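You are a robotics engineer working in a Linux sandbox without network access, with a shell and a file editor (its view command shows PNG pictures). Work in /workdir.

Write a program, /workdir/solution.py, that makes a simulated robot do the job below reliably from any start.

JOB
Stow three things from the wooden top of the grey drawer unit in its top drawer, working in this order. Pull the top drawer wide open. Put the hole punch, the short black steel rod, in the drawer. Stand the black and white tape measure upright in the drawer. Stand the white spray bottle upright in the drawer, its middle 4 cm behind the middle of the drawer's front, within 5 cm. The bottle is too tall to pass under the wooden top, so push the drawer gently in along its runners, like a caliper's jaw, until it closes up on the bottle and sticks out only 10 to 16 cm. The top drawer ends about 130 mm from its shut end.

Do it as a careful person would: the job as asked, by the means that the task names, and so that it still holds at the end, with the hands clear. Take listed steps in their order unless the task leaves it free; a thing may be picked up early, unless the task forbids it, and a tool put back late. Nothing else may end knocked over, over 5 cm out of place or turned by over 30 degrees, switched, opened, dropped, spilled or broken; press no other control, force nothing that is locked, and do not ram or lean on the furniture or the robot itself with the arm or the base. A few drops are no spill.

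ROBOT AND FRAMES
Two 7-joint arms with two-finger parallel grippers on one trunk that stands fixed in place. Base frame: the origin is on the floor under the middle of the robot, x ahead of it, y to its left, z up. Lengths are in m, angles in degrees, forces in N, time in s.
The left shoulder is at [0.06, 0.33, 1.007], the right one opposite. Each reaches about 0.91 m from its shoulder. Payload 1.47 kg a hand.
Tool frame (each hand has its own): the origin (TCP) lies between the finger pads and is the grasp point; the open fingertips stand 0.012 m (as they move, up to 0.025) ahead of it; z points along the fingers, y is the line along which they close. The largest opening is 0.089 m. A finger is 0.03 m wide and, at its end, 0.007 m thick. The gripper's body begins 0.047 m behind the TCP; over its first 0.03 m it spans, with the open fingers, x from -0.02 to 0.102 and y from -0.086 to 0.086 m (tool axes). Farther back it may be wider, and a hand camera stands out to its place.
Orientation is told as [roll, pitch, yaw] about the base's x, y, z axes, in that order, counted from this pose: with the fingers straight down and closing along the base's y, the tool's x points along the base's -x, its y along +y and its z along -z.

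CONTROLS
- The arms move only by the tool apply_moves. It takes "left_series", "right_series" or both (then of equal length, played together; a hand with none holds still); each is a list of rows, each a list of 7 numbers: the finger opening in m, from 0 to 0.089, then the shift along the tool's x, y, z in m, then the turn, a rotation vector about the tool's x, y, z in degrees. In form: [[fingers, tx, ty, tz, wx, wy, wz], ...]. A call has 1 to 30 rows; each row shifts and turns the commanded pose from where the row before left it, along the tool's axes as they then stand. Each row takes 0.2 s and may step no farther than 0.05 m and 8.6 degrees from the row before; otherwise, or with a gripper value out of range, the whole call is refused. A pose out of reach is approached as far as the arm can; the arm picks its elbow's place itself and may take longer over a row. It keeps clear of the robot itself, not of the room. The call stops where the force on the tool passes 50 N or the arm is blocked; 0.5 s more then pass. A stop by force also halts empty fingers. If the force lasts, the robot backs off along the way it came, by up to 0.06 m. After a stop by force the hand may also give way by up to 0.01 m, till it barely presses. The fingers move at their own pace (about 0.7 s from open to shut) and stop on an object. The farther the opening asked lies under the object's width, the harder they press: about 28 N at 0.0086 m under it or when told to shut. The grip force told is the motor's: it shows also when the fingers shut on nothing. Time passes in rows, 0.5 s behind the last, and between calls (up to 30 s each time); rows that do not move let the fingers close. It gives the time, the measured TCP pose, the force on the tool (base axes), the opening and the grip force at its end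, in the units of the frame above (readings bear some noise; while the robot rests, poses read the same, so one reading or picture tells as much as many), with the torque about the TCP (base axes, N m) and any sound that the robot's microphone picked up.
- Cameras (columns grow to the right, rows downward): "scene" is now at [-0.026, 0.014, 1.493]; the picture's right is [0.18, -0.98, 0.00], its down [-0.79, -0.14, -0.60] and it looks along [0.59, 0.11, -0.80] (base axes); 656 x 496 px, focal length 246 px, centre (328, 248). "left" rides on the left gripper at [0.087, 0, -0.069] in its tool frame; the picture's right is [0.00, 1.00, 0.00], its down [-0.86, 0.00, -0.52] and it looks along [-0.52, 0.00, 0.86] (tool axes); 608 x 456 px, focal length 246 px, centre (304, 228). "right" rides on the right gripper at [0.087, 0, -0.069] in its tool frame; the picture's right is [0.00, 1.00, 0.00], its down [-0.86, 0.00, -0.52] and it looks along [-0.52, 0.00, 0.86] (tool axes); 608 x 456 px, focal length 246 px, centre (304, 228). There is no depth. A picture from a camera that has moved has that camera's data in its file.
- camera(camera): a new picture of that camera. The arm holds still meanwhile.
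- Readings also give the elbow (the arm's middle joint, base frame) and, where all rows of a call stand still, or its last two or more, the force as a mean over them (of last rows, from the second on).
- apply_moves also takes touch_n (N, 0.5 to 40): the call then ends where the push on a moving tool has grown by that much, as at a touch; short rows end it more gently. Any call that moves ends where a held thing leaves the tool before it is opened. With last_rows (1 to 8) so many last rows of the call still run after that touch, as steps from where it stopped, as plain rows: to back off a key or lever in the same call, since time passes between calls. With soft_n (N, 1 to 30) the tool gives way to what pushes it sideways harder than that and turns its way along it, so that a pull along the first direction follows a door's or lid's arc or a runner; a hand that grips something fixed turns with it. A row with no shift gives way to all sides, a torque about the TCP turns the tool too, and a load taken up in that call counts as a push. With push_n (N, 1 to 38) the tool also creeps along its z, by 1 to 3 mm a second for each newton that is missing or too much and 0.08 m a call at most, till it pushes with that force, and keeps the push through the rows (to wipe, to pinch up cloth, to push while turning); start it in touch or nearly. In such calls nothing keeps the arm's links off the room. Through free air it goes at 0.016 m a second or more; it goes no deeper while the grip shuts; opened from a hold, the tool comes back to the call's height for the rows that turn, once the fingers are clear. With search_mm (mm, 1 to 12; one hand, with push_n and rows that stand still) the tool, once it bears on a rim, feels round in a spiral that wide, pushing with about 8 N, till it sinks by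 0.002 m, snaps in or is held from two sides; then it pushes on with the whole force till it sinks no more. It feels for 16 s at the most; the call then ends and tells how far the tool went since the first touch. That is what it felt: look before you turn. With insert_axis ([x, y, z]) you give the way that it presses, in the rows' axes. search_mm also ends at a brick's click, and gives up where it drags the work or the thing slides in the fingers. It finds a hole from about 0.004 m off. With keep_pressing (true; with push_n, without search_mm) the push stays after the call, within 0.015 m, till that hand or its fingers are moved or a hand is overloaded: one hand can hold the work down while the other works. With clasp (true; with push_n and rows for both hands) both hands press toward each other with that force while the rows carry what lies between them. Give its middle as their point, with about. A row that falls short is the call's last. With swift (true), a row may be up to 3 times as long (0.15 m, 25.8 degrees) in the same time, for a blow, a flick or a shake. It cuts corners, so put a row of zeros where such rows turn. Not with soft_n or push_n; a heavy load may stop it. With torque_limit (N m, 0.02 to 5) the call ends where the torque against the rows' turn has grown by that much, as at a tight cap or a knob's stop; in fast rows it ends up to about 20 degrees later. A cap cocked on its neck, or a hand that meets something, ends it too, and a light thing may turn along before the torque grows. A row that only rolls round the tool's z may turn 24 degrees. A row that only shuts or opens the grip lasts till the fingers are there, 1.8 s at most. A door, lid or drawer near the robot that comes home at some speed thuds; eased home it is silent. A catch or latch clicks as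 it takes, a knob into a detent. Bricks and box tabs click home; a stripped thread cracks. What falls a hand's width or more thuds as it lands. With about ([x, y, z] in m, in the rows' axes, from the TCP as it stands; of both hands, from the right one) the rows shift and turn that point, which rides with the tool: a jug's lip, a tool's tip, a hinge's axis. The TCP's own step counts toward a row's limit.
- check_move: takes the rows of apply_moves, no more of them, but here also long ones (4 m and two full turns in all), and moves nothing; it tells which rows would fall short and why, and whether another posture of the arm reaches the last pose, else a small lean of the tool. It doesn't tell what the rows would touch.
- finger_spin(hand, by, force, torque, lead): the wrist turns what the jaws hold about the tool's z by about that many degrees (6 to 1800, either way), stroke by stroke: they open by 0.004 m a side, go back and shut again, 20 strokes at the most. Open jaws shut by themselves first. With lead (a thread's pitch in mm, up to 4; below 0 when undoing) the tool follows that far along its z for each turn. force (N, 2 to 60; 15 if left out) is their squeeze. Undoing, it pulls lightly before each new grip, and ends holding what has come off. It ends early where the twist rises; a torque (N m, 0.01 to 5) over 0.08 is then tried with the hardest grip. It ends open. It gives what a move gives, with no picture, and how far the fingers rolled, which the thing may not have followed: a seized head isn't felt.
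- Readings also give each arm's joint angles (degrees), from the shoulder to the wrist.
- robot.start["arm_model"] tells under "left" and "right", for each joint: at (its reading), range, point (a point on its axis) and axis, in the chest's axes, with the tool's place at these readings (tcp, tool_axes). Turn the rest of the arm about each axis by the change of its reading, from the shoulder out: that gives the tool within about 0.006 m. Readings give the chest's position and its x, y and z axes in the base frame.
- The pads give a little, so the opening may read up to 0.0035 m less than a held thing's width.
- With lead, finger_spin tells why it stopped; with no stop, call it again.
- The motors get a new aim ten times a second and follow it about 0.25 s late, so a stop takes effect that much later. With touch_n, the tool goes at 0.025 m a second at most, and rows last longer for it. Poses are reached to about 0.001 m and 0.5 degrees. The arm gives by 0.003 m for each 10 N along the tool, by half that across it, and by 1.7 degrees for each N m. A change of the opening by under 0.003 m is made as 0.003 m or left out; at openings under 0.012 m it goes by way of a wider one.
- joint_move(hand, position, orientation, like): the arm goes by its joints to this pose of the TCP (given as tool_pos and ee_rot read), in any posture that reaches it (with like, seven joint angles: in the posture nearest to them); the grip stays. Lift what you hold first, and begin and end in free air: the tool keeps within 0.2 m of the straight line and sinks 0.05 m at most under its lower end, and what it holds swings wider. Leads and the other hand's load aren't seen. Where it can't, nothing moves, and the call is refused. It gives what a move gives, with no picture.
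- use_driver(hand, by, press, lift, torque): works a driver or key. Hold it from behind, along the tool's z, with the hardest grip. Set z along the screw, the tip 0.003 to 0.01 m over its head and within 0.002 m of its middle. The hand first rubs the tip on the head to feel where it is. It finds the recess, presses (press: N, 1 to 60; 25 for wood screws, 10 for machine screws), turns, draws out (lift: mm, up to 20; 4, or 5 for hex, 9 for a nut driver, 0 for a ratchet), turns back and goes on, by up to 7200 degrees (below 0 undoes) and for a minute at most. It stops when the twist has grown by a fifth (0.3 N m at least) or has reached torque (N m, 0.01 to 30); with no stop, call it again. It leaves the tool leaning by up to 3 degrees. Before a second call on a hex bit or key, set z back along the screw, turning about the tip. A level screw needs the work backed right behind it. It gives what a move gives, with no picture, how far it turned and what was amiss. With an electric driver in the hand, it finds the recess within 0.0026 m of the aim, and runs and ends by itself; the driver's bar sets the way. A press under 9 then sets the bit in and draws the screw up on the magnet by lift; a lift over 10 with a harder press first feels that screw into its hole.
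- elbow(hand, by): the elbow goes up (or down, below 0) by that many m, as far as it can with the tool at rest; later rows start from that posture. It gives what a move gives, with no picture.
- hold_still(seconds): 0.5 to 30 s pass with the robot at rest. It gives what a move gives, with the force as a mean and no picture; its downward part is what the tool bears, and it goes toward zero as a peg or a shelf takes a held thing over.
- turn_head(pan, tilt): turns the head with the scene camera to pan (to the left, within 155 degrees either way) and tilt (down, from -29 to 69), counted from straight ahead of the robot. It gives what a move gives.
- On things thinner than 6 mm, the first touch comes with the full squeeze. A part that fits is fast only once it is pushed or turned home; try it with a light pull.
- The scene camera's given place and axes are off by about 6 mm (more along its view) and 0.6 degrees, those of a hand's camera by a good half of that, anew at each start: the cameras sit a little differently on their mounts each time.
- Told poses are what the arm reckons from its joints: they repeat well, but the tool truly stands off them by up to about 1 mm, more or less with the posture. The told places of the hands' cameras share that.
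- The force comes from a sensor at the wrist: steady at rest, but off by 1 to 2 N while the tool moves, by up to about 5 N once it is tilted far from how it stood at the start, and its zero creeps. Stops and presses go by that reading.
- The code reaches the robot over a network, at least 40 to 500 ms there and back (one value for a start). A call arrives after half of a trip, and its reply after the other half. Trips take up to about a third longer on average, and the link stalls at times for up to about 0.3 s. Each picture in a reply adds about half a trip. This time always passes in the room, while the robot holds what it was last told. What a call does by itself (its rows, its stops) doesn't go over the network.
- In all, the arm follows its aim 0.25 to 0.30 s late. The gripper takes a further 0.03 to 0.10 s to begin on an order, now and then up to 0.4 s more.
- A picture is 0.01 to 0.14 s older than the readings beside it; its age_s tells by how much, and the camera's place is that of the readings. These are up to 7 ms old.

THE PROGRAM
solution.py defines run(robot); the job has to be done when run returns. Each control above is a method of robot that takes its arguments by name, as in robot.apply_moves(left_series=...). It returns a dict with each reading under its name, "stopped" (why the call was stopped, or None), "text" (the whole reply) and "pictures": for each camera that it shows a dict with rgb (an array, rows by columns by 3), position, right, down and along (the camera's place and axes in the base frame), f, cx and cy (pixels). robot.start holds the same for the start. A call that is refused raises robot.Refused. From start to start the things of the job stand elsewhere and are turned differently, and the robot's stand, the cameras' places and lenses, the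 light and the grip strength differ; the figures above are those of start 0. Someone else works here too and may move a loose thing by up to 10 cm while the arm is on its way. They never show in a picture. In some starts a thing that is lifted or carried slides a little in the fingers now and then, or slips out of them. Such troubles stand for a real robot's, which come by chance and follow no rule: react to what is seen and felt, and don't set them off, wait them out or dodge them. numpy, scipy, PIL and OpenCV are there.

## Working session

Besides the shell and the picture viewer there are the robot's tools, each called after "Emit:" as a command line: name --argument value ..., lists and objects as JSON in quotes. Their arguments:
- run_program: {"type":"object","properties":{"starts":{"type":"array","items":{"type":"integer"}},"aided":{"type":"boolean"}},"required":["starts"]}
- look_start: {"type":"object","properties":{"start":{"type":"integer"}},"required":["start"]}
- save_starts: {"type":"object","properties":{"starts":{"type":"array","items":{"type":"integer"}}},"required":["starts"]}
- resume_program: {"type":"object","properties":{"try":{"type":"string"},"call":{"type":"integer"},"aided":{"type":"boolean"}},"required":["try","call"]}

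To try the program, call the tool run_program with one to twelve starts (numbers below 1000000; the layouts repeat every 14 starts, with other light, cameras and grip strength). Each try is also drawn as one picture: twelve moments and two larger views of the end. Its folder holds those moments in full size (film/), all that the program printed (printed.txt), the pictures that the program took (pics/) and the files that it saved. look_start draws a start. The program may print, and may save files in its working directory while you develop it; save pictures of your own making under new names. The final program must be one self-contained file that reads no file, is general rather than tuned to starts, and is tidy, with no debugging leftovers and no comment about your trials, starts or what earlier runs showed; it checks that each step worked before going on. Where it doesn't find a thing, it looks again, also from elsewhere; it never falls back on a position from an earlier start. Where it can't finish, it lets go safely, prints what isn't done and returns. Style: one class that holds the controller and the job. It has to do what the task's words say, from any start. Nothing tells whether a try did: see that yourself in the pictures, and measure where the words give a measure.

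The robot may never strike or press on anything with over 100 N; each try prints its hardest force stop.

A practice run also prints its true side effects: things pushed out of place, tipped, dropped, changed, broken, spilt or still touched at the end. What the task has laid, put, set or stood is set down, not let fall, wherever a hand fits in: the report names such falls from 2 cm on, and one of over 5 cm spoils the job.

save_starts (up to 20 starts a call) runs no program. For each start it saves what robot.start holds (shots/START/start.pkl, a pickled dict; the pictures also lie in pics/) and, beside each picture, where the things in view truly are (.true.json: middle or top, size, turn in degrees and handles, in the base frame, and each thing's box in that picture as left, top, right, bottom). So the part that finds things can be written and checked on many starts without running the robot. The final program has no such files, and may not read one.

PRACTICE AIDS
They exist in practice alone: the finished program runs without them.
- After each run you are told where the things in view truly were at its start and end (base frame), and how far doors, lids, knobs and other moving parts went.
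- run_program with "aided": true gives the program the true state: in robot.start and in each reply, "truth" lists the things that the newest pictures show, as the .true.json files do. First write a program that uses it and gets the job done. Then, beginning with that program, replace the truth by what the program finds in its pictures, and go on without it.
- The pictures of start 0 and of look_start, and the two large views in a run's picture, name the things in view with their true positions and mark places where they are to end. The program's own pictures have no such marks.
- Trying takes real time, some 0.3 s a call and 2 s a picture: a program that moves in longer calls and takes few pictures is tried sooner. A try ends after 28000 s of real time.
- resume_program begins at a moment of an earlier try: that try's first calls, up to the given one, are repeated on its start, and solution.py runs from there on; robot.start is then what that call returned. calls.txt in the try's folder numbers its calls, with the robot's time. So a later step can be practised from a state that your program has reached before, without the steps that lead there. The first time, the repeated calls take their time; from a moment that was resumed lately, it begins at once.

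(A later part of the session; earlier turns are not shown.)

```bash
cd /workdir; sed -n 420,850p dev/stow.py
```

```text
        return FRONT_FACE + FRONT_THICKNESS - self.opening

    def obstacles(self, hand, ignore):
        """Boxes to keep off; the first two are the faces that things stand on."""
        face, inner = FRONT_FACE - self.opening, self.inner_face()
        top = block((0, -TOP_HALF_WIDTH, -TOP_THICKNESS), (TOP_DEPTH, TOP_HALF_WIDTH, 0))
        floor = block((inner, -0.27, -0.17), (0.1, 0.27, FLOOR_LEVEL))
        sides = [block((inner, y - 0.012, -0.17), (0.1, y + 0.012, WALL_TOP + 0.005))
                 for y in (-INNER_HALF_WIDTH - 0.01, INNER_HALF_WIDTH + 0.01)]
        body = block((FRONT_FACE, -0.29, -TOP_HEIGHT), (TOP_DEPTH, 0.29, -TOP_THICKNESS))
        shelves = block((0.12, -2, -TOP_HEIGHT), (1, -0.37, 1.5))
        walls = [block((TOP_DEPTH, -2, -TOP_HEIGHT), (1, 2, 1.5)), block((-2, 0.74, -TOP_HEIGHT), (1, 2, 1.5))]
        other_hand = block((-0.07, -0.07, -0.32), (0.11, 0.07, 0.02), self.tool("left" if hand == "right" else "right"))
        boxes = [top, floor, *sides, body, shelves, *walls, other_hand]
        if "front" not in ignore:
            boxes += [block((face, -0.3, -0.175), (inner, 0.3, FRONT_TOP)),
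                      block((face - 0.028, -0.05, HANDLE_LEVEL - 0.02), (face, 0.05, HANDLE_LEVEL + 0.02))]
        if "back" not in ignore:
            boxes.append(block((WORK_DEPTH, -TOP_HALF_WIDTH, 0), (TOP_DEPTH, TOP_HALF_WIDTH, 0.065)))
        for name, pose in self.places.items():
            if name not in ignore:
                boxes += [block(low, high, pose, 0.003) for low, high in THINGS[name]["boxes"]]
        return boxes

    def clearance(self, hand, poses, width, ignore=(), load=None):
        """Least gaps of arm, hand and load to the standing faces and to all else; the arm's twist and strain."""
        balls = self.hand_balls(width)
        if load:
            name, in_hand = load
            cover = np.array(THINGS[name]["balls"])
            balls = np.vstack([balls, np.column_stack([carry_points(in_hand, cover[:, :3]), cover[:, 3]])])
        wrist, elbow, twist, strain = self.posture(hand, poses)
        shares = np.linspace(0, 1, 6)
        forearm = wrist[..., None, :] + shares[:, None] * (elbow - wrist)[..., None, :]
        points = np.float32(np.concatenate([carry_points(poses, balls[:, :3]), forearm], axis=-2))
        radii = np.concatenate([balls[:, 3], 0.055 + 0.035 * shares])
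        gaps = []
        for pose, half in self.obstacles(hand, ignore):
            beyond = np.abs((points - np.float32(pose[:3, 3])) @ np.float32(pose[:3, :3])) - np.float32(half)
            x, y, z = np.moveaxis(np.maximum(beyond, 0), -1, 0)
            gaps.append((np.sqrt(x * x + y * y + z * z) - radii).min(axis=-1))
        return np.min(gaps[:2], axis=0), np.min(gaps[2:], axis=0), twist, strain

    def pose_cost(self, hand, poses, width, ignore=(), load=None):
        ground, other, _, strain = self.clearance(hand, np.array(poses), width, ignore, load)
        return np.where((ground < -0.003) | (other < 0.001), np.inf, strain + np.maximum(0.03 - other, 0) / 0.012)

    # ---- Pictures ----

    def project(self, view, points):
        """Pixels and depths of points."""
        seen = carry_points(view["lens"] @ self.unit, points)
        return seen[..., :2] / np.maximum(seen[..., 2:], 0.02) + view["offset"], seen[..., 2]

    def outline(self, view, points):
        """The outline of a convex body in sixteenths of a pixel, or None if it is behind the camera."""
        pixels, depths = self.project(view, points)
        ahead = depths > 0.02
        return cv2.convexHull(np.int32(16 * pixels[ahead]))[:, 0] if ahead.sum() > 2 else None

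    def stencil(self, view, bodies, grow=0):
        """The pixels that show these convex bodies."""
        mask = np.zeros(view["tones"].shape[1:], np.uint8)
        for points in bodies:
            outline = self.outline(view, points)
            if outline is not None:
                cv2.fillConvexPoly(mask, outline, 1, shift=4)
        return cv2.dilate(mask, square(grow)) > 0

    def arm_pieces(self, hand, whole):
        """The convex pieces of the jaws and, if whole, of the rest of the arm."""
        tool, half, tip = self.tool(hand), self.width(hand) / 2 - 0.003, self.fingertip(self.width(hand)) + 0.003
        pad = [(half, tip), (half + 0.014, tip), (half + 0.027, tip - 0.04), (half, tip - 0.04)]
        links = [(half, tip - 0.035), (half + 0.034, tip - 0.035), (half + 0.045, -0.055), (0.004, -0.055)]
        pieces = [np.array([(x, side * y, z) for x in (-0.02, 0.02) for y, z in piece])
                  for piece in (pad, links) for side in (-1, 1)]
        pieces.append(lattice((-0.03, 0.036), (-0.1, 0.1), (-0.08, -0.047)))
        if not whole:
            return [carry_points(tool, piece) for piece in pieces]
        pieces += [rings((-0.06, 0.045, 0.062), (-0.29, 0.05, 0.05)),
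                   lattice((0.03, 0.115), (-0.026, 0.026), (-0.11, -0.055))]
        joints = [tool[:3, 3] - HAND_LENGTH * tool[:3, 2], self.posture(hand, tool)[0],
                  self.from_base(self.state[f"{hand}_elbow"]), self.shoulder(hand)]
        ball = 0.075 * direction(lattice(*[(-1, 0, 1)] * 3))
        return ([carry_points(tool, piece) for piece in pieces]
                + [np.vstack([one + ball, other + ball]) for one, other in zip(joints, joints[1:])])

    def make_view(self, camera, picture):
        """A picture as the tones of its pixels (red, blue, brightness), its projection and what the arms hide."""
        axes = np.array([picture[key] for key in ("right", "down", "along")])
        optics = np.array([[picture["f"], 0, picture["cx"] - 0.5], [0, picture["f"], picture["cy"] - 0.5], [0, 0, 1]])
        lens = np.vstack([optics @ np.column_stack([axes, -axes @ picture["position"]]), (0, 0, 0, 1)])
        red, green, blue = np.moveaxis(np.log(cv2.GaussianBlur(np.float32(picture["rgb"]), (0, 0), 0.6) + 8), -1, 0)
        view = {"camera": camera, "lens": lens, "offset": np.zeros(2), "f": picture["f"],
                "eye": self.from_base(picture["position"]),
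                "tones": np.array([red - green, blue - green, np.maximum(red, green)])}
        view["hidden"] = self.stencil(view, [piece for hand in HANDS if hand == camera or not self.parked(hand)
                                             for piece in self.arm_pieces(hand, hand != camera)])
        return view

    def photo(self, camera):
        return self.make_view(camera, self.call("camera", camera=camera)["pictures"][camera])

    def backdrops(self, view):
        """The pixels that show the top, and those that show the drawer's inside."""
        top = self.stencil(view, [TOP_POINTS])
        mouth = lattice(np.linspace(self.inner_face(), 0.1, 12), np.linspace(-1, 1, 12) * INNER_HALF_WIDTH,
                        [min(WALL_TOP, view["eye"][2] - 0.05)])
        return top, self.stencil(view, [mouth]) & ~top

    def sort_colours(self, view):
        """Share each pixel among wood, white, black and orange, going by the wood's own tone, and find streaks."""
        (red, blue, light), (top, drawer) = view["tones"], self.backdrops(view)
        wooden = top & ~view["hidden"] & (red - blue > 0.36) & (red > 0.05) & (red < 0.42)
        floor = drawer & ~view["hidden"]
        if wooden.sum() > 500:
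            self.wood_tones[view["camera"]] = np.median(red[wooden]), np.median(blue[wooden])
        wood_red, wood_blue = self.wood_tones[view["camera"]]
        dark = np.where(drawer, np.median(light[floor]) - 0.05 if floor.any() else 0,
                        np.median(light[wooden] if wooden.sum() > 500 else light)) - light
        grey = ramp(wood_red - red + blue - wood_blue, 0.15, 0.35)
        black = np.maximum(grey * ramp(dark, 0.3, 0.7), ramp(dark, 0.6, 1.0))
        orange = ramp(red - wood_red, 0.12, 0.3) * (1 - black)
        white = grey * (1 - black - orange)
        sizes = [0.011 * view["f"] / max(view["eye"][2] - level, 0.06) for level in (FLOOR_LEVEL, 0)]
        filled = [cv2.morphologyEx(light, cv2.MORPH_CLOSE, square(size)) for size in sizes]
        streak = ramp(np.where(drawer, *filled) - light, 0.15, 0.5) * np.minimum(0.5 + black + 2 * white, 1)
        view["colours"] = np.float32([1 - white - black - orange, white, black, orange, streak]) * ~view["hidden"]

    def prepare(self, view):
        """Work out what each pixel counts for each paint.

        Views from afar are shifted to fit the top; the shifts are found while no arm hides it."""
        camera = view["camera"]
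        self.sort_colours(view)
        if all(map(self.parked, HANDS)):
            moves = [lambda offset, size, axis=axis: offset + 2 * size * axis for axis in np.eye(2)]
            _, self.offsets[camera] = climb(lambda offset: self.top_fit({**view, "offset": offset}),
                                            np.zeros(2), moves, 2)
        if camera not in HANDS or self.parked(camera):
            view["offset"] = self.offsets[camera]
        top, view["drawer"] = self.backdrops(view)
        view["gains"] = np.zeros((8, *top.shape), np.float32)
        for backdrop, pixels in (("room", ~top & ~view["drawer"]), ("top", top), ("drawer", view["drawer"])):
            for paint, weights in EVIDENCE[backdrop].items():
                view["gains"][paint] += np.tensordot(np.float32(weights), view["colours"], 1) * pixels
        return view

    def look(self, camera):
        return self.prepare(self.photo(camera))

    # ---- Finding the unit ----

    def top_pixels(self, view):
        return self.stencil(view, [TOP_POINTS]) & ~view["hidden"]

    def top_fit(self, view):
        """How much more of the top's outline is filled with wood than with anything else."""
        return (view["colours"][0][self.top_pixels(view)] - 0.5).sum()

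    def fit_unit(self, views, seeds):
        """Move the unit's frame from the seed with the warmest colour to where the views show the top.

        Tells whether the top's outline is then wood for the most part."""
        def warmth(unit):
            self.unit = unit
            tones = np.hstack([view["tones"][:2, self.top_pixels(view)] for view in views])
            return np.minimum(tones[0] - tones[1], 0.7).sum() / (tones.shape[1] + 3000)

        def score(unit):
            self.unit = unit
            return sum(self.top_fit(view) for view in views)

        moves = [lambda unit, size, axis=axis: shift(*0.02 * size * np.array(axis)) @ unit
                 for axis in ((1, 0, 0), (0, 1, 0), (0, 0, 1), (1, 0, -1), (2, 0, -1))]
        moves.append(lambda unit, size: unit @ turn("z", 3 * size))
        self.unit = max(seeds, key=warmth)
        for rounds in (1, 4):
            for view in views:
                self.sort_colours(view)
            best, self.unit = climb(score, self.unit, moves, rounds)
        area = sum(self.top_pixels(view).sum() for view in views)
        return best > 0.15 * area > 0 and abs(self.unit[2, 3] - TOP_HEIGHT) < 0.15

    def find_unit(self):
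        """Find the top roughly, turning the head if need be, and then finely from the parked hands."""
        seeds = [shift(x, y, TOP_HEIGHT) for x, y in lattice(np.arange(0.35, 0.9, 0.1), np.arange(-0.4, 0.45, 0.1))]
        pans = [0, 35, -35]
        while not self.fit_unit([self.photo(camera) for camera in CAMERAS], seeds):
            if not pans:
                raise RuntimeError("the drawer unit is nowhere to be seen")
            self.call("turn_head", pan=pans.pop(0), tilt=50)
        self.park()
        if not self.fit_unit([self.photo(camera) for camera in CAMERAS], [self.unit]):
            raise RuntimeError("the drawer unit's top is not where it was first seen")
        if abs(self.unit[1, 0]) < np.sin(np.radians(2)):
            self.unit = shift(*self.unit[:3, 3])

    # ---- Finding the things ----

    @staticmethod
    def level_under(pose):
        """Height of the face under a thing: the top's or the drawer floor's."""
        return 0.0 if pose[2, 3] > FLOOR_LEVEL / 2 and pose[0, 3] > -0.03 else FLOOR_LEVEL

    def in_drawer(self, pose):
        return self.level_under(pose) == FLOOR_LEVEL

    @staticmethod
    def mark(name, pose):
        """Where a thing's most telling part is."""
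        return carry_points(pose, np.array([THINGS[name]["mark"][1]]))[0]

    def gains(self, view, name, pose):
        """Draw a thing at a pose; returns what each pixel in the drawing's box counts for it, in cm2."""
        margin, parts = ([(paint, carry_points(pose, points)) for paint, points in THINGS[name][key]]
                         for key in ("margin", "parts"))
        parts.sort(key=lambda part: -norm(part[1].mean(axis=0) - view["eye"]))
        drawn = [(paint, self.outline(view, points)) for paint, points in margin + parts]
        drawn = [(paint, outline) for paint, outline in drawn if outline is not None]
        if not drawn:
            return np.zeros(1)
        corners = np.vstack([outline for _, outline in drawn]) // 16
        (left, top), (right, bottom) = np.maximum([corners.min(axis=0), corners.max(axis=0) + 2], 0)
        gains = view["gains"][:, top:bottom, left:right]
        if not gains.size:
            return np.zeros(1)
        paints = np.zeros(gains.shape[1:], np.uint8)
        for paint, outline in drawn:
            cv2.fillConvexPoly(paints, np.int32(outline - (16 * left, 16 * top)), paint, shift=4)
        if name != BOTTLE and self.in_drawer(pose):
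            paints *= view["drawer"][top:bottom, left:right]
        return np.take_along_axis(gains, paints[None], 0) * (100 * norm(pose[:3, 3] - view["eye"]) / view["f"]) ** 2

    def support(self, views, name, pose):
        """How well the views bear a pose out. One that speaks against it counts half: the thing may be covered."""
        x, y, _ = carry_points(pose, THINGS[name]["parts"][0][1]).T
        if self.in_drawer(pose):
            fits = (x.min() > self.inner_face() - 0.008 and np.abs(y).max() < INNER_HALF_WIDTH + 0.004
                    and x.mean() < (0 if name == TAPE else 0.03))
        else:
            fits = x.mean() < WORK_DEPTH and abs(y.mean()) < TOP_HALF_WIDTH
        if not fits:
            return -np.inf
        sums = np.array([self.gains(view, name, pose).sum() for view in views])
        return np.maximum(sums, 0.5 * sums).sum()

    def agreement(self, views, name, pose):
        """The share by which the pixels that speak for a pose outweigh those against it."""
        gains = np.concatenate([self.gains(view, name, pose).ravel() for view in views])
        return gains.sum() / (np.abs(gains).sum() + 1)

    def hints(self, views, name, rest, level):
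        """Votes and rough poses, resting thus on a face, at which the views agree on a thing's most telling paint."""
        (paint, _, radius), mark, cell = THINGS[name]["mark"], self.mark(name, rest), 0.004
        xs, side = ((self.inner_face() - cell, 0.07), INNER_HALF_WIDTH) if level else ((0, WORK_DEPTH), TOP_HALF_WIDTH)
        grid = np.stack(np.meshgrid(np.arange(*xs, cell), np.arange(-side, side, cell), [level]), -1)[:, :, 0]
        votes = np.zeros(grid.shape[:2], np.float32)
        for view in views:
            pixels, depths = self.project(view, grid + (0, 0, mark[2]))
            gains = view["gains"][paint].clip(0, 1) * (view["drawer"] if level and name != BOTTLE else 1)
            plan = (depths > 0.05) * cv2.remap(gains, np.float32(pixels), None, cv2.INTER_LINEAR)
            votes += cv2.morphologyEx(plan, cv2.MORPH_CLOSE, square(radius / cell))
        votes = np.subtract(*(cv2.GaussianBlur(votes ** 2, (0, 0), size * radius / cell) for size in (1, 2)))
        peaks = (votes == cv2.dilate(votes, square(4))) & (votes > 0.03)
        return [(vote, shift(*spot - mark * (1, 1, 0)) @ rest) for vote, spot in zip(votes[peaks], grid[peaks])]

    def guesses(self, views, name):
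        """The best of some poses round the best hints, both for a thing that stands and for one that has fallen."""
        found, rests, score = [], THINGS[name]["rests"], functools.partial(self.support, views, name)
        for group, count in ((rests[:1], 3), (rests[1:], 8)):
            hints = [hint for rest in group for level in (0.0, FLOOR_LEVEL)
                     for hint in self.hints(views, name, rest, level)]
            for _, pose in sorted(hints, key=first)[-count:]:
                found += sorted((shift(x, y) @ self.spun(name, pose, yaw) for yaw in YAWS[::2]
                                 for x, y in 0.013 * lattice((-1, 0, 1), (-1, 0, 1))), key=score)[-2:]
        return sorted(found, key=score)[-6:]

    def spun(self, name, pose, degrees):
        centre = shift(*self.mark(name, pose))
        return centre @ turn("z", degrees) @ inv(centre) @ pose

    def leant(self, pose, degrees):
        """A fallen bottle's pose with more lean and its head over the same spot; one that stands stays so."""
        lean = lean_of(pose)
        if abs(lean) < 5:
            return pose
        leaning = pose @ inv(tipped(lean)) @ tipped(np.copysign(np.clip(abs(lean) + degrees, 12, 90), lean))
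        return shift(*(self.mark(BOTTLE, pose) - self.mark(BOTTLE, leaning))[:2]) @ leaning

    def nudges(self, name):
        """Small moves of a thing on the face that it rests on."""
        moves = [lambda pose, size: self.spun(name, pose, 12 * size)]
        moves += [lambda pose, size, axis=axis: shift(*0.008 * size * axis) @ pose for axis in np.eye(3)[:2]]
        if name == BOTTLE:
            moves.append(lambda pose, size: self.leant(pose, 6 * size))
        return moves

    def search(self, views, name):
        """The score and the pose that the views bear out best anywhere on the top or in the drawer."""
        score, moves = functools.partial(self.support, views, name), self.nudges(name)
        rough = sorted((climb(score, pose, moves, 1) for pose in self.guesses(views, name)), key=first)
        seeds = [pose for _, pose in rough[-2:]]
        seeds += [self.spun(name, pose, yaw) for pose in seeds[-1:] for yaw in (-25, 25, 180)]
        return max((climb(score, pose, moves, 3) for pose in seeds), key=first, default=(0, None))

    def refine(self, views, name, expected, moves, slack=0.03):
        """The score and the pose that the views bear out best near the expected one."""
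        def score(pose):
            distance, angle = norm(self.mark(name, pose) - self.mark(name, expected)), apart(pose, expected)[1]
            support = self.support(views, name, pose)
            return support * np.exp(-(distance / slack) ** 2 - (angle / 30) ** 2) if support > 0 else support

        starts = [move(expected, size) for move in moves for size in (-1.5, -0.75, 0, 0.75, 1.5)]
        return max((climb(score, pose, moves, 3) for pose in sorted(starts, key=score)[-2:]), key=first)

    def without_others(self, view, name):
        """The view with the pixels of the other things left out."""
        bodies = [carry_points(pose, points) for other, pose in self.places.items() if other != name
                  for _, points in THINGS[other]["parts"]]
        return {**view, "gains": view["gains"] * ~self.stencil(view, bodies, 2)}

    def locate(self, views, name):
        """Note where the views show a thing. A small one that was set down stays there unless seen elsewhere."""
        views = [self.without_others(view, name) for view in views]
        least, known = THINGS[name]["least score"][0], self.places.pop(name, None)
        fits = [self.search(views, name)]
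        if known is not None:
            score, pose = self.refine(views, name, known, self.nudges(name))
            distance, angle = apart(pose, known)
            if name in self.set_down and name != BOTTLE and score < least:
                score, pose = least, known
            elif name in self.set_down and distance < 0.012 and angle < 15:
                pose = known
            fits.append((1.25 * score, pose))
        score, pose = max(fits, key=first)
        if score > least:
            self.places[name] = pose

    def survey(self):
        """Look for the things from afar and, for those that don't show, from over the drawer and the top."""
        def still_wanted():
            for name in wanted:
                self.locate(views, name)
            return [name for name in wanted if name not in self.places]

        self.park()
        views = [self.look(camera) for camera in CAMERAS]
        shut_in = [name for name in (PUNCH, TAPE) if self.stowed(name) and self.places[name][0, 3] > -0.03]
        wanted = [name for name in reversed(THINGS) if name not in shut_in]
        wanted = still_wanted()
        for (hand, side), (x, tilt) in itertools.product(HANDS.items(), ((-0.2, 0), (-0.03, 15))):
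            if wanted:
                self.park(but=hand)
                if self.travel(hand, aim((x, 0.1 * side, 0.32), -20 * side, tilt)):
                    views.append(self.look(hand))
                    wanted = still_wanted()
        self.park()

    def close_views(self, hand, name):
        """What the hand's camera shows of a thing; the bottle is too big for that camera alone."""
        cameras = [hand] + [camera for camera in CAMERAS if camera != hand and name == BOTTLE]
        return [self.without_others(self.look(camera), name) for camera in cameras]

    def inspect(self, hand, name):
        """Correct a thing's place from close by, or raise if it has gone from there."""
        views, known = self.close_views(hand, name), self.places[name]
        score, pose = self.refine(views, name, known, self.nudges(name))
        if (score < THINGS[name]["least score"][1]
                or self.agreement(views, name, pose) < THINGS[name]["least agreement"][int(self.in_drawer(known))]
                or norm(self.mark(name, pose) - self.mark(name, known)) > 0.017):
            raise RuntimeError(f"the {name} is not where it was seen before")
        self.places[name] = pose

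    def hanging(self, hand):
        """The pose in which the bottle is seen to hang in the jaws."""
        tool = self.tool(hand)
        moves = [lambda pose, size, axis=axis: shift(*0.012 * size * axis) @ pose for axis in tool[:3, (0, 2)].T]
        moves.append(lambda pose, size: tool @ turn("y", 4 * size) @ inv(tool) @ pose)
        return self.refine(self.close_views(hand, BOTTLE), BOTTLE, tool @ self.held[1], moves, 0.08)[1]

    # ---- Planning ----

    @staticmethod
    def lines(begin, end, shares):
        """Points along some lines from begin to end, each by way of two more points."""
        one, two = (2 * begin + end) / 3, (begin + 2 * end) / 3
        vias = [(one + (0, y, z), two + (0, y, z)) for y in (0, -0.06, 0.06, -0.12, 0.12) for z in (0, 0.06, 0.14)]
        corners = [np.array([x, point[1] + y, max(point[2], 0.03) + z]) for point in (begin, end)
                   for x in (-0.08, -0.2) for y in (0, -0.12, 0.12) for z in (0, 0.1)]
        corners += [point + (0, 0, z) for point in (begin, end) for z in (0.06, 0.14)]
        vias += [(via, (via + end) / 2) if norm(via - begin) < norm(via - end) else ((begin + via) / 2, via)
                 for via in corners]
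        weights = np.maximum(1 - np.abs(3 * shares[:, None] - np.arange(4)), 0)
        return weights @ np.array([(begin, *pair, end) for pair in vias])

    def path_costs(self, hand, paths, width, ignore, load):
        """Costs of paths for their length, strain and tight spots. A load is to stay low and over the furniture."""
        ground, other, twist, strain = self.clearance(hand, paths, width, ignore, load)
        gap, strain = np.minimum(ground + 0.01, other), np.minimum(strain, 6)
        cost = (4 * norm(np.diff(paths[..., :3, 3], axis=-2), axis=-1).sum(axis=-1)
                + strain.mean(axis=-1) + strain.max(axis=-1) / 2
                + 150 * np.maximum(0.05 - (other if load else gap), 0).mean(axis=-1)
                + 4 * (np.abs(np.diff(twist, axis=-1)) > 180).sum(axis=-1))
        if load:
            x, y = np.moveaxis((paths @ load[1])[..., :2, 3], -1, 0)
            outside = np.abs(y) - np.where(x > 0, TOP_HALF_WIDTH, INNER_HALF_WIDTH) + 0.05
            cost += 30 * (ground + np.maximum(outside + 0.05, 0)).mean(axis=-1)
            cost[outside.max(axis=-1) > np.maximum(outside[..., 0], 0) + 0.015] = np.inf
        cost[gap.min(axis=-1) < np.minimum(gap[..., [0, -1]].min(axis=-1) - 0.002, 0.012)] = np.inf
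        return cost

    def routes(self, hand, start, goal, width, ignore=(), load=None):
        """The best clear path between two poses for each way round and each timing of the turn, the best first."""
        relative = Rotation.from_matrix(goal[:3, :3] @ start[:3, :3].T)
        spin = 2 * np.arctan2(*relative.as_quat(canonical=True)[2:])
        lean = (Rotation.from_rotvec([0, 0, -spin]) * relative).as_rotvec()
        shares, found = np.linspace(0, 1, 37), []
        lines = self.lines(start[:3, 3], goal[:3, 3], shares)
        timings = [timing[:, None] for timing in (shares, ramp(shares, 0, 2 / 3), ramp(shares, 1 / 3, 1))]
        for whole, timing in itertools.product((spin, spin - np.copysign(2 * np.pi, spin)), timings):
            turning = Rotation.from_rotvec(timing * [0, 0, whole]) * Rotation.from_rotvec(timing * lean)
            paths = np.tile(np.eye(4), (*lines.shape[:2], 1, 1))
            paths[..., :3, :3], paths[..., :3, 3] = turning.as_matrix() @ start[:3, :3], lines
            costs = self.path_costs(hand, paths, width, ignore, load) + abs(whole) / 3
            found.append((costs.min(), list(paths[costs.argmin(), 4::4])))
        return [path for cost, path in sorted(found, key=first) if np.isfinite(cost)]

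    def grasp_pose(self, name, grip):
        """The grip on the thing where it is, raised so that the fingertips clear what it rests on."""
        pose = self.places[name] @ grip["pose"]
```

```bash
cd /workdir; sed -n 850,1270p dev/stow.py
```

```text
        pose = self.places[name] @ grip["pose"]
        lowest = pose[2, 3] + self.fingertip(grip["width"]) * pose[2, 2] - 0.015 * abs(pose[2, 0])
        return shift(z=max(0.0, self.level_under(self.places[name]) + 0.0015 - lowest)) @ pose

    def load(self, name, grip):
        """A thing and its pose in the tool's frame, once the jaws have shut on it with this grip."""
        return name, inv(self.grasp_pose(name, grip)) @ self.places[name] @ turn("z", grip["skew"])

    def distrust(self, hand, name, pose):
        """Cost of a grasp for being like those that have missed the thing."""
        return sum(2 * max(1 - apart(pose, missed)[1] / 40, 0) for missed in self.misses[hand, name])

    def spots_in_drawer(self, name):
        """Poses at which a thing may be set down, and their costs. The middle lane is the bottle's.

        Those that cost something are way stations, from which the thing is taken anew with another grip."""
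        if name == BOTTLE:
            spots = [(shift(self.inner_face() + BOTTLE_SETBACK) @ turn("z", yaw), 0) for yaw in (90, -90)]
            spots += [(shift(x) @ turn("z", yaw), 6) for x in (-0.1, -0.15) for yaw in YAWS]
        else:
            spots = [(shift(x, y) @ turn("z", yaw), 0)
                     for x in (-0.09, -0.14, -0.19) for y in (-0.13, 0.13) for yaw in YAWS]
            spots += [(shift(-0.14) @ turn("z", yaw) @ rest, 8)
                      for yaw in YAWS[::2] for rest in THINGS[name]["rests"][1:]]
        return [(shift(z=FLOOR_LEVEL) @ pose, cost) for pose, cost in spots]

    def spots_aside(self, name, wanted):
        """Poses at which a thing leaves the way to the wanted one free, and their costs."""
        if self.in_drawer(self.places[name]):
            spots = self.spots_in_drawer(name)
        else:
            spots = [(shift(x, y) @ turn("z", yaw), 0)
                     for x in (0.07, 0.14) for y in np.linspace(-0.22, 0.22, 7) for yaw in YAWS[::2]]
        side = self.mark(wanted, self.places[wanted])[1]
        return [(pose, cost + 40 * max(0.26 - abs(pose[1, 3] - side), 0)) for pose, cost in spots]

    def placings(self, hand, start, load, width, spots):
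        """Ways to set a held thing down, the best first, each as a cost and four tool poses.

        The poses lead from past the top's edge down into the drawer, low along it and to rest."""
        name, in_hand = load
        drop = self.level_under(start @ in_hand) - self.level_under(spots[0][0])
        ways = [(spot, spot, cost) for spot, cost in spots]
        if name == BOTTLE and drop:
            ways = [(shift(x - spot[0, 3]) @ spot, spot, extra) for spot, cost in spots if not cost
                    for x, extra in ((-0.07, 0), (-0.14, 2))] + [way for way in ways if way[2]]
        entry, rest, cost = map(np.array, zip(*ways))
        entry, rest = entry @ inv(in_hand), rest @ inv(in_hand)
        stages = [shift(z=LIFT + drop) @ entry, shift(z=LIFT) @ entry, shift(z=LIFT) @ rest, rest]
        gap, (distance, angle) = min(OPEN, width + 0.018), apart(start, rest)
        cost = (cost + 5 * distance + angle / 150 + self.pose_cost(hand, stages, gap, (name,), load).max(axis=0)
                + self.pose_cost(hand, rest @ shift(z=-0.06), gap, (name,)) / 3)
        return [(cost[k], [stage[k] for stage in stages]) for k in np.argsort(cost)[:6] if np.isfinite(cost[k])]

    def carry_way(self, hand, start, load, width, spots, lead=()):
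        """A path for a held thing that the arm can follow after lead, and the poses that end it; or None."""
        for _, stages in self.placings(hand, start, load, width, spots):
            for path in self.routes(hand, start, stages[0], width, (load[0], "back"), load)[:2]:
                if self.reachable(hand, [*lead, *path, *stages[1:], stages[-1] @ shift(z=-0.06)]):
                    return path, stages
        return None

    def plan_pick(self, name, spots):
        """A hand, a grip and the path to a pose short of it, such that the thing can go to one of the spots."""
        options, ignore = [], (name, "back") if self.places[name][0, 3] > WORK_DEPTH - 0.07 else (name,)
        for hand, grip in itertools.product(HANDS, THINGS[name]["grips"]):
            pose, load = self.grasp_pose(name, grip), self.load(name, grip)
            if abs(pose[2, 1]) > 0.2 or pose[2, 2] > 0.05:
                continue
            stages = [pose @ shift(z=-0.1), pose @ shift(z=-0.04), pose, shift(z=LIFT) @ pose]
            cost = (grip["cost"] + self.distrust(hand, name, pose)
                    + self.pose_cost(hand, stages, grip["gap"], ignore).max())
            if np.isfinite(cost):
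                for placing, _ in self.placings(hand, pose, load, grip["width"], spots)[:1]:
                    options.append((cost + placing, hand, grip, stages, load))
        for _, hand, grip, (hover, _, pose, lifted), load in sorted(options, key=first)[:16]:
            for path in self.routes(hand, self.tool(hand), hover, grip["gap"])[:3]:
                lead = path + [pose, lifted]
                if self.reachable(hand, lead):
                    if self.carry_way(hand, lifted, load, grip["width"], spots, lead):
                        return hand, grip, path
                    break
        return None

    def way_up(self, yaw, back):
        """Poses of the fallen bottle as it rises round its base's edge and, late, turns and leaves the floor."""
        lean = lean_of(self.places[BOTTLE])
        foot = self.places[BOTTLE] @ inv(tipped(lean))
        return np.array([shift(x=-back * share ** 2, z=LIFT * share ** 4) @ foot @ turn("z", yaw * share ** 2)
                         @ tipped(lean * (1 - share)) for share in np.linspace(0, 1, 10)])

    def plan_raising(self):
        """A hand, a grip on the fallen bottle's neck, the path to a pose short of it, and its turn and shift."""
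        options, side = [], np.copysign(90, -lean_of(self.places[BOTTLE]))
        endings = list(itertools.product(range(-120, 121, 30), (0, 0.05)))
        for hand, tilt, roll, (yaw, back) in itertools.product(HANDS, (90, 75, 60), (0, 180), endings):
            grip = make_grip(aim((0.002, 0, 0.185), side, tilt, roll) @ shift(z=-0.008), 0.033, 0.048, (90 - tilt) / 30)
            way, load = self.way_up(yaw, back) @ grip["pose"], (BOTTLE, inv(grip["pose"]))
            stages = [way[0] @ shift(z=-0.1), *way, way[-1] @ shift(z=-0.06)]
            cost = (grip["cost"] + abs(yaw) / 45 + 10 * back + self.distrust(hand, BOTTLE, way[0])
                    + self.pose_cost(hand, stages, grip["gap"], (BOTTLE, PUNCH, "back")).max()
                    + self.pose_cost(hand, [way[-1], shift(z=-LIFT) @ way[-1]], grip["gap"], (BOTTLE,), load).max())
            if np.isfinite(cost):
                options.append((cost, hand, grip, stages, (yaw, back)))
        for _, hand, grip, stages, ending in sorted(options, key=first)[:20]:
            for path in self.routes(hand, self.tool(hand), stages[0], grip["gap"])[:2]:
                if self.reachable(hand, path + stages[1:]):
                    return hand, grip, path, ending
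        return None

    # ---- The drawer ----

    def widest(self):
        """The opening at which the drawer's front is just short of the robot's stand."""
        return min(0.44, self.unit[0, 3] + FRONT_FACE - STAND_EDGE - 0.012)

    def note_opening(self, opening):
        for name, pose in self.places.items():
            if self.in_drawer(pose):
                self.places[name] = shift(x=self.opening - opening) @ pose
        self.opening = opening

    def pull_handle(self, hand):
        """Feel for the drawer's front, pinch the cup pull from above and below and draw it out by a hand's width."""
        def at(x):
            return aim((FRONT_FACE - self.opening + x, 0, HANDLE_LEVEL), 0, 90, -90 * HANDS[hand])

        gap = self.jaws[hand] = 0.07
        if not self.travel(hand, at(-0.1)):
            raise RuntimeError("the handle is out of reach")
        self.move(hand, [at(-0.06)])
        if not self.feel(hand, at(0.005 + self.opening)):
            raise RuntimeError("the drawer's front is not where it was seen")
        error = self.tool(hand)[0, 3] + self.fingertip(gap) - at(0)[0, 3]
        if self.unit_touched:
            self.note_opening(self.opening - error)
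        elif abs(error) < 0.02:
            self.unit = self.unit @ shift(x=error)
        else:
            raise RuntimeError("the fingers met something short of the drawer's front")
        self.move(hand, [at(-self.fingertip(0.035) - 0.002)])
        if not 0.025 < self.set_jaws(hand, 0, soft_n=2) < 0.045:
            raise RuntimeError("the jaws missed the handle")
        self.unit, self.unit_touched = self.unit @ shift(z=self.tool(hand)[2, 3] - HANDLE_LEVEL), True
        for distance, stride in ((0.03, 0.004), (0.09 - self.opening, 0.012)):
            start = self.tool(hand)
            self.glide(hand, [shift(x=-distance) @ start], stride)
            self.note_opening(self.opening + start[0, 3] - self.tool(hand)[0, 3])
            if self.width(hand) < 0.025:
                raise RuntimeError("the handle slipped from the jaws")
        self.ajar = self.opening > 0.09
        self.set_jaws(hand, gap)
        self.move(hand, [shift(x=-0.035, z=0.004) @ self.tool(hand)])

    def take_front(self, end):
        """Pinch the upper edge of the drawer's front at a spot from which it can be slid to end; returns the hand."""
        def at(y, roll, lift=0.0):
            return aim((self.inner_face() - FRONT_THICKNESS / 2, y, FRONT_TOP - 0.008 + lift), 90, 0, roll)

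        gap, begin, options = 0.066, self.opening, []
        for hand, y, roll in itertools.product(HANDS, (-0.18, -0.14, -0.08, 0.08, 0.14, 0.18), (0, 180)):
            stages, cost = [at(y, roll, 0.08)], 2 * self.parked(hand)
            for opening in (end, begin):
                self.note_opening(opening)
                stages.insert(1, at(y, roll))
                cost += self.pose_cost(hand, [at(y, roll, 0.08), at(y, roll)], gap, ("front",)).max()
            if np.isfinite(cost):
                options.append((cost, hand, stages))
        for _, hand, stages in sorted(options, key=first)[:8]:
            self.park(but=hand)
            for path in self.routes(hand, self.tool(hand), stages[0], gap)[:3]:
                if self.reachable(hand, path + stages[1:]):
                    self.jaws[hand] = gap
                    self.move(hand, path)
                    self.move(hand, [shift(z=0.045) @ stages[1]])
                    if self.feel(hand, stages[1], 4):
                        raise RuntimeError("the fingers landed on the drawer's front")
                    self.set_jaws(hand, 0.026)
                    self.follow_front(hand)
                    return hand
        raise RuntimeError("the drawer's front is out of reach")

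    def follow_front(self, hand):
        """Take the drawer's opening from the hand that holds its front."""
        if abs(self.width(hand) - 0.03) > 0.003:
            raise RuntimeError("the jaws don't hold the drawer's front")
        self.note_opening(FRONT_FACE + FRONT_THICKNESS / 2 - self.tool(hand)[0, 3])

    def slide_drawer(self, end, stride, newtons):
        """Slide the drawer to this opening; the last stretch is slow and ends at a touch."""
        hand = self.take_front(end)
        near = end + np.clip(self.opening - end, -0.03, 0.03)
        self.glide(hand, [shift(x=self.opening - near) @ self.tool(hand)], stride)
        self.follow_front(hand)
        self.glide(hand, [shift(x=self.opening - end) @ self.tool(hand)], 0.003, touch_n=newtons)
        self.follow_front(hand)
        self.set_jaws(hand, 0.055)
        self.move(hand, [shift(z=0.08) @ self.tool(hand)])

    def open_drawer(self):
        if not self.ajar:
            self.pull_handle("left" if self.unit[1, 3] > 0.03 else "right")
        if self.ajar:
            self.slide_drawer(self.widest(), 0.012, 12)

    def closed_up(self):
        """The opening at which the top's edge meets the bottle's shoulder."""
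        return self.opening + carry_points(self.places[BOTTLE], rings((0.115, 0.045, 0.024)))[:, 0].max()

    def close_drawer(self):
        self.slide_drawer(self.closed_up(), 0.006, 9)

    # ---- Handling the things ----

    def take_hold(self, hand, name, grip, path):
        """Follow path, come in along the fingers, looking on the way, and shut the jaws on a thing."""
        self.misses[hand, name].append(self.grasp_pose(name, grip))
        self.jaws[hand] = grip["gap"]
        self.move(hand, path)
        for back in (0.1, 0.05):
            self.inspect(hand, name)
            pose = self.grasp_pose(name, grip)
            self.move(hand, [pose @ shift(z=-back), pose @ shift(z=-0.05)])
        if name == PUNCH:
            self.feel(hand, shift(z=-0.008) @ pose)
            if abs(self.tool(hand)[2, 3] - pose[2, 3]) > 0.007:
                raise RuntimeError("the fingers met something beside the punch")
            self.move(hand, [shift(z=0.0015) @ self.tool(hand)])
        elif self.feel(hand, pose):
            raise RuntimeError(f"the fingers met the {name}")
        self.inspect(hand, name)
        self.tare = self.weight(hand)
        self.set_down.discard(name)
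        if abs(self.set_jaws(hand, 0) - grip["width"]) > 0.008:
            raise RuntimeError(f"the jaws missed the {name}")
        self.held = self.load(name, grip)
        self.misses[hand, name].pop()

    def dragging(self, hand):
        """Tells whether the bottle's weight is off the hand that holds it."""
        return self.held[0] == BOTTLE and self.weight(hand) - self.tare < 4

    def lower(self, hand, level):
        """Bring the held thing straight down till it meets the face at this level.

        A bottle that has sunk in the jaws and trails is first lifted, so that it hangs straight."""
        if self.dragging(hand):
            self.move(hand, [shift(z=0.02) @ self.tool(hand)], stride=0.008)
        name, in_hand = self.held
        cover = np.array(THINGS[name]["balls"])
        height = (carry_points(self.tool(hand) @ in_hand, cover[:, :3])[:, 2] - cover[:, 3]).min() - level
        rest = shift(z=-height) @ self.tool(hand)
        if height > 0.06 and not self.dragging(hand):
            self.move(hand, [shift(z=0.055) @ rest], stride=0.02)
        met = self.feel(hand, shift(z=-0.015) @ rest, 2.5)
        early = self.tool(hand)[2, 3] - rest[2, 3]
        if self.width(hand) < 0.005:
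            raise RuntimeError(f"the {name} slipped from the jaws")
        if not met or early > 0.05:
            raise RuntimeError(f"the {name} did not come to stand where it should")
        self.held = name, inv(self.tool(hand)) @ shift(z=-early) @ self.tool(hand) @ in_hand

    def release(self, hand):
        """Open the jaws a little and back away from whatever is between them."""
        if self.held:
            name, in_hand = self.held
            pose = self.tool(hand) @ in_hand
            rest = max(THINGS[name]["rests"], key=lambda rest: rest[2, :3] @ pose[2, :3])
            self.places[name], self.held = shift(z=self.level_under(pose) + rest[2, 3] - pose[2, 3]) @ pose, None
        self.set_jaws(hand, min(OPEN, self.width(hand) + 0.018))
        back = self.tool(hand) @ shift(z=-0.06)
        self.glide(hand, [back, shift(z=0.04) @ back], 0.015)

    def transfer(self, name, spots):
        """Take a thing to one of the spots; False if no hand gets at it."""
        plan = self.plan_pick(name, spots)
        if not plan:
            return False
        (hand, grip, path), level = plan, self.level_under(spots[0][0])
        self.take_hold(hand, name, grip, path)
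        del self.places[name]
        self.move(hand, [shift(z=LIFT) @ self.tool(hand)], stride=0.008)
        if name == BOTTLE and (self.tool(hand) @ self.held[1] - self.hanging(hand))[2, 3] > 0.015:
            raise RuntimeError(f"the {name} slid in the jaws")
        way = self.carry_way(hand, self.tool(hand), self.held, self.width(hand), spots)
        if not way:
            raise RuntimeError(f"there is no clear way for the {name}")
        path, (_, low, over, _) = way
        self.move(hand, path, stride=0.025, swing=6)
        self.lower(hand, level)
        if apart(low, over)[0] > 0.01:
            raised = shift(z=0.02) @ self.tool(hand)
            self.move(hand, [raised, shift(*(over - low)[:3, 3]) @ raised], stride=0.015)
            self.lower(hand, level)
        self.release(hand)
        self.set_down.add(name)
        return True

    def raise_bottle(self):
        """Take the fallen bottle by its neck and stand it up near where its base is; False if no hand gets at it."""
        plan = self.plan_raising()
        if not plan:
            return False
        (hand, grip, path, ending), level = plan, self.level_under(self.places[BOTTLE])
        self.take_hold(hand, BOTTLE, grip, path)
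        way = self.way_up(*ending) @ grip["pose"]
        del self.places[BOTTLE]
        self.move(hand, list(shift(*(self.tool(hand) - way[0])[:3, 3]) @ way[1:]), stride=0.01, swing=3)
        pose = self.hanging(hand)
        self.held = BOTTLE, inv(self.tool(hand)) @ pose
        swing = np.degrees(np.cross(pose[:3, 2], (0, 0, 1)) @ self.tool(hand)[:3, 1])
        self.move(hand, [self.tool(hand) @ turn("y", swing)], swing=2)
        self.lower(hand, level)
        self.release(hand)
        return True

    def make_way(self, name, plan):
        """Move aside a thing without which there would be a plan for the named one; False if there is none."""
        for other in [other for other in self.places if other != name]:
            pose = self.places.pop(other)
            in_the_way = plan() is not None
            self.places[other] = pose
            if in_the_way and self.transfer(other, self.spots_aside(other, name)):
                return True
        return False

    def stow(self, name):
        """Bring a thing to its place in the drawer, or a step nearer to that."""
        if name not in self.places:
            raise RuntimeError(f"the {name} is nowhere to be seen")
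        spots = self.spots_in_drawer(name)
        if name == BOTTLE and not self.upright(name):
            moved = self.raise_bottle() or self.make_way(name, self.plan_raising)
        elif self.in_place(name):
            moved = self.transfer(name, spots)
            self.set_down.add(name)
        else:
            moved = self.transfer(name, spots) or self.make_way(name, lambda: self.plan_pick(name, spots))
        if not moved and not self.stowed(name):
            raise RuntimeError(f"no hand gets at the {name}")

    # ---- The job ----

    def upright(self, name):
        return self.places[name][2, 2] > 0.985

    def in_place(self, name):
        """Tells whether a thing is where the job wants it. While there are tries left, the bottle has less leeway."""
        if name not in self.places or not self.in_drawer(self.places[name]):
            return False
        if name != BOTTLE:
            return name == PUNCH or self.upright(name)
        off = norm(self.places[name][:2, 3] - (self.inner_face() + BOTTLE_SETBACK, 0))
        leeway = 0.035 if self.tries[f"stow the {name}"] < TRIES else 0.047
        return self.upright(name) and off < leeway and self.closed_up() < 0.11 + leeway

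    def stowed(self, name):
        return name in self.set_down and self.in_place(name)

    def steps_left(self):
        """What is still to do, in order, as words and action."""
        steps = {f"stow the {name}": functools.partial(self.stow, name) for name in THINGS if not self.stowed(name)}
        narrow = not self.ajar or self.opening < self.widest() - 0.03
        if narrow and any(self.tries[words] < TRIES for words in steps):
            steps = {"pull the drawer wide open": self.open_drawer, **steps}
        if not self.stowed(BOTTLE) or self.opening > self.closed_up() + 0.008:
            steps["push the drawer up to the bottle"] = self.close_drawer
        return steps

    def next_step(self):
        """The first step that has tries left and what it needs, or None."""
        for words, action in self.steps_left().items():
            if self.tries[words] < TRIES and (action != self.close_drawer or self.stowed(BOTTLE)):
                self.tries[words] += 1
                return action
            if action == self.open_drawer:
                break
        return None

    def let_go(self):
        """Set down what is held, and free the hands."""
        for hand in HANDS:
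            if not self.parked(hand):
                if self.held and self.width(hand) > 0.005:
                    self.attempt(lambda: self.lower(hand, self.level_under(self.tool(hand) @ self.held[1])))
                self.attempt(lambda: self.release(hand))

    @staticmethod
    def attempt(action, times=1):
        """Tells whether an action went through in so many attempts."""
        for _ in range(times):
            try:
                action()
                return True
            except RuntimeError as trouble:
                print(f"Trouble: {trouble}.")
        return False

    def work(self):
        if self.attempt(self.find_unit, 2):
            while self.attempt(self.survey, 3) and (step := self.next_step()):
                if not self.attempt(step):
                    self.let_go()
        left = self.steps_left()
        print(f"Not done: {'; '.join(left)}." if left else "The job is done.")


def run(robot):
    Stower(robot).work()
```

```bash
cd /workdir; ls runs/018_start18 runs/018_start18/pics | head -150 | tr '\n' ' '; cat dev/aid.py; cat dev/drop.py
```

```text
runs/018_start18: calls.txt film film.png log.pkl log.txt pics printed.txt solution.py  runs/018_start18/pics: 000_left.json 000_left.png 000_right.json 000_right.png 000_scene.json 000_scene.png 001_left.json 001_left.png 002_right.json 002_right.png 003_scene.json 003_scene.png 012_left.json 012_left.png 013_right.json 013_right.png 015_scene.json 015_scene.png 016_left.json 016_left.png 017_right.json 017_right.png 018_scene.json 018_scene.png 052_left.json 052_left.png 053_right.json 053_right.png 054_scene.json 054_scene.png 061_left.json 061_left.png 063_left.json 063_left.png 068_left.json 068_left.png 085_left.json 085_left.png 086_right.json 086_right.png 087_scene.json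 087_scene.png 092_right.json 092_right.png 094_right.json 094_right.png 097_right.json 097_right.png 110_left.json 110_left.png 111_right.json 111_right.png 112_scene.json 112_scene.png 117_left.json 117_left.png 119_left.json 119_left.png 122_left.json 122_left.png 135_left.json 135_left.png 136_right.json 136_right.png 137_scene.json 137_scene.png 143_left.json 143_left.png 144_right.json 144_right.png 145_scene.json 145_scene.png 147_left.json 147_left.png 148_right.json 148_right.png 149_scene.json 149_scene.png 152_left.json 152_left.png 153_right.json 153_right.png 154_scene.json 154_scene.png 157_left.json 157_left.png 158_right.json 158_right.png 159_scene.json 159_scene.png 174_left.json 174_left.png 175_right.json 175_right.png 176_scene.json 176_scene.png 193_left.json 193_left.png 194_right.json 194_right.png 195_scene.json 195_scene.png 

import time,pickle,builtins,traceback
LOG=[]; OUT=open('log.txt','w')
def note(*a): builtins.print(*a,file=OUT,flush=True)
def print(*a): note(*a); builtins.print(*a)
class Logged(Stower):
    seen={}
    def truth(self): return {t['name']:t for t in self.state.get('truth',[])}
    def true_pose(self,t):
        n=t['name']; c=t['centre']
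        if n==PUNCH: P=shift(c[0],c[1],c[2]-0.006)@turn('z',t['yaw']-90)
        elif n==TAPE: P=shift(c[0],c[1],c[2]-0.0335)@turn('z',t['yaw'])
        else: P=shift(c[0],c[1],c[2]-0.135)@turn('z',t['yaw'])@shift(0.0035)
        return inv(self.unit)@P
    tag='?'
    def call(self,control,**a):
        r=super().call(control,**a)
        if control=='apply_moves':
            h='left' if 'left_series' in a else 'right'; T=self.tool(h); tw=self.posture(h,T)
            note('  %5.1f %s n%d'%(r['t'],h[0],len(a[h+'_series'])),{k:v for k,v in a.items() if 'series' not in k} or '',np.round(T[:3,3],4).tolist(),'F',r[h+'_force'],'M',r[h+'_wrist_torque'],'w',r[h+'_gripper_width'],'q',[int(q) for q in r[h+'_joint angles']],'st %.1f'%tw[3],(r['stopped'] or '').replace('the force on the tool changed by as much as was asked','TOUCH').split(';')[0][:100],*[l for l in r['text'].split('\n') if l.startswith('heard')])
        if control=='joint_move': note('  JM',a['hand'],r['t'],r[a['hand']+'_joint angles'],r['stopped'])
        if control=='camera':
            c=a['camera']
            LOG.append(dict(tag=self.tag,cam=c,n=len(LOG),pic={k:(cv2.imencode('.png',v)[1] if k=='rgb' else v) for k,v in r['pictures'][c].items()},truth=self.truth(),unit=self.unit.copy(),opening=self.opening,held=self.held,places=dict(self.places),state={k:v for k,v in self.state.items() if k not in('pictures','truth','text')}))
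        for n,t in self.truth().items():
            if n in THINGS and self.opening>0.33 and abs(self.truth().get('top drawer',{'now':self.opening})['now']-self.opening)<0.004:
                o=self.seen.get(n); now=(*t['centre'],t['yaw'],t['tilt'])
                if o and not(self.held and self.held[0]==n) and (norm(np.subtract(o[:3],now[:3]))>0.004 or abs((o[3]-now[3]+180)%360-180)>6 or abs(o[4]-now[4])>4): note('MOVED',r['t'],n,o,'->',now)
                self.seen[n]=now
        return r
    def reachable(self,hand,path):
        try: r=self.robot.check_move(**{f"{hand}_series": self.rows(hand, path, 1.0, 180)})
        except self.robot.Refused as e: note('   REFUSED',e); return False
        if 'fall short' in r['text']: note('   CHECK',len(path),r['text'][:150])
        return 'fall short' not in r['text']
    def plan_pick(self,name,spots):
        t=time.process_time(); p=super().plan_pick(name,spots)
        if not p: note('PLAN',name,None,'cpu %.1f'%(time.process_time()-t)); return p
        G=self.grasp_pose(name,p[1])
        note('PLAN',name,p[0],'z',np.round(G[:3,2],2).tolist(),'x',np.round(G[:3,0],2).tolist(),np.round(p[1]['pose'][:3,3],3).tolist(),p[1]['width'],'skew',p[1]['skew'],'cpu %.1f'%(time.process_time()-t))
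        return p
    def err(self,n,P=None):
        P=self.places.get(n) if P is None else P; t=self.lasttruth.get(n)
        if P is None: return n[:5]+' NONE'+(' (MISSED)' if t else '')
        if not t: return n[:5]+' notruth'
        if n==BOTTLE and t['tilt']>12: return 'spray lean %.0f tilt%s centre e%s'%(lean_of(P),t['tilt'],np.round(1000*((self.unit@P@shift(-0.0035,0,0.135))[:3,3]-t['centre'])).astype(int).tolist())
        if n==TAPE and t['tilt']>12: return 'tape up%.1f tilt%s centre e%s'%(P[2,2],t['tilt'],np.round(1000*((self.unit@P@shift(0,0,0.0335))[:3,3]-t['centre'])).astype(int).tolist())
        T=self.true_pose(t); d=(P[:3,3]-T[:3,3])*1000; y=np.degrees(np.arctan2(P[1,0],P[0,0])-np.arctan2(T[1,0],T[0,0])); m=360 if n==BOTTLE else 180; y=(y+m/2)%m-m/2
        return '%s@%s e%s %.0f° tilt%s up%.1f%s'%(n[:5],np.round(P[:3,3],3).tolist(),np.round(d).astype(int).tolist(),y,t['tilt'],P[2,2],' BAD' if norm(d)>15 or abs(y)>20 else '')
    def photo(self,c):
        v=super().photo(c); self.lasttruth.update(self.truth()); return v
    def refine(self,views,name,*a):
        r=super().refine(views,name,*a); self.last='sc %.1f ag %.2f mv %.0f'%(r[0],self.agreement(views,name,r[1]),1000*apart(r[1],a[0])[0]); self.lastpose=r[1]; return r
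    def search(self,views,name):
        r=super().search(views,name); self.scores.append('%s %.0f'%(name[:4],r[0])); return r
    def find_unit(self):
        self.tag='UNIT'; self.lasttruth={}; super().find_unit(); hd=self.lasttruth.get('top drawer',{'handles':[[0,0,0]]})['handles'][0]
        self.true_unit=shift(hd[0]-0.0044,hd[1],0.895); note('UNIT',np.round((self.unit-self.true_unit)[:3,3]*1000,1).tolist())
    def pull_handle(self,hand):
        super().pull_handle(hand); note('UNIT',np.round((self.unit-self.true_unit)[:3,3]*1000,1).tolist())
    def survey(self):
        self.tag='SURVEY'; self.lasttruth={}; self.scores=[]; t=time.process_time(); super().survey()
        note('SURVEY',len(LOG)-1,'open %.4f/%s'%(self.opening,self.lasttruth.get('top drawer',{}).get('now')),' | '.join(self.err(n) for n in THINGS),self.scores,'cpu %.1f'%(time.process_time()-t))
    def inspect(self,hand,name):
        self.tag='INSPECT'; self.lasttruth={}; b=self.places[name]
        try: super().inspect(hand,name)
        finally: note('INSPECT',len(LOG)-1,self.err(name,self.lastpose),self.last,'before',self.err(name,b).split(' e')[-1])
    def hanging(self,hand):
        self.tag='LOAD'; self.lasttruth={}; n,ih=self.held
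        P=super().hanging(hand); note('LOAD',len(LOG)-1,self.err(n,P),'seen tilt %.1f'%np.degrees(np.arccos(min(1,P[2,2]))),self.last,'nominal',self.err(n,self.tool(hand)@ih).split(' e')[-1]); return P
    def plan_raising(self):
        p=super().plan_raising(); note('RAISE',p and (p[0],np.round(p[1]['pose'][:3,2],2).tolist(),p[3]),'lean',lean_of(self.places[BOTTLE])); return p
def run(robot):
    try: Logged(robot).work()
    except Exception: print(traceback.format_exc()[-900:])
    finally: pickle.dump(LOG,open('log.pkl','wb'))

class Dropper(Logged):
    """practice only: opens the jaws once per thing part way along the carry, to exercise the recovery"""
    def __init__(self,robot):
        super().__init__(robot)
        self.rng=np.random.default_rng(int(robot.start['pictures']['scene']['rgb'].sum())%100000)
        self.todo={TAPE:self.rng.uniform(0.45,1.3),BOTTLE:self.rng.uniform(0.55,1.3)}
    def glide(self,hand,path,stride=0.035,swing=8.0,**o):
        n=self.held and self.held[0]; f=self.todo.get(n)
        if f and ((stride==0.025 and f<1) or (stride==0.02 and f>=1)):
            rows=self.rows(hand,path,stride,swing); k=int(len(rows)*(f if f<1 else (f-1)*2)); w=self.width(hand)
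            rows=rows[:k+3]; k=max(0,len(rows)-4)
            for r in rows[k:]: r[0]=min(0.089,w+0.012)
            for b in range(0,len(rows),30): self.call('apply_moves',**{hand+'_series':rows[b:b+30]})
            del self.todo[n]; note('Trouble DROP',n,round(f,2),np.round(self.tool(hand)[:3,3],3).tolist())
            self.call('hold_still',seconds=1); self.set_jaws(hand,0)
            return 'dropped on purpose'
        return super().glide(hand,path,stride,swing,**o)
def run(robot):
    try: Dropper(robot).work()
    except Exception: print(traceback.format_exc()[-900:])
    finally: pickle.dump(LOG,open('log.pkl','wb'))
```

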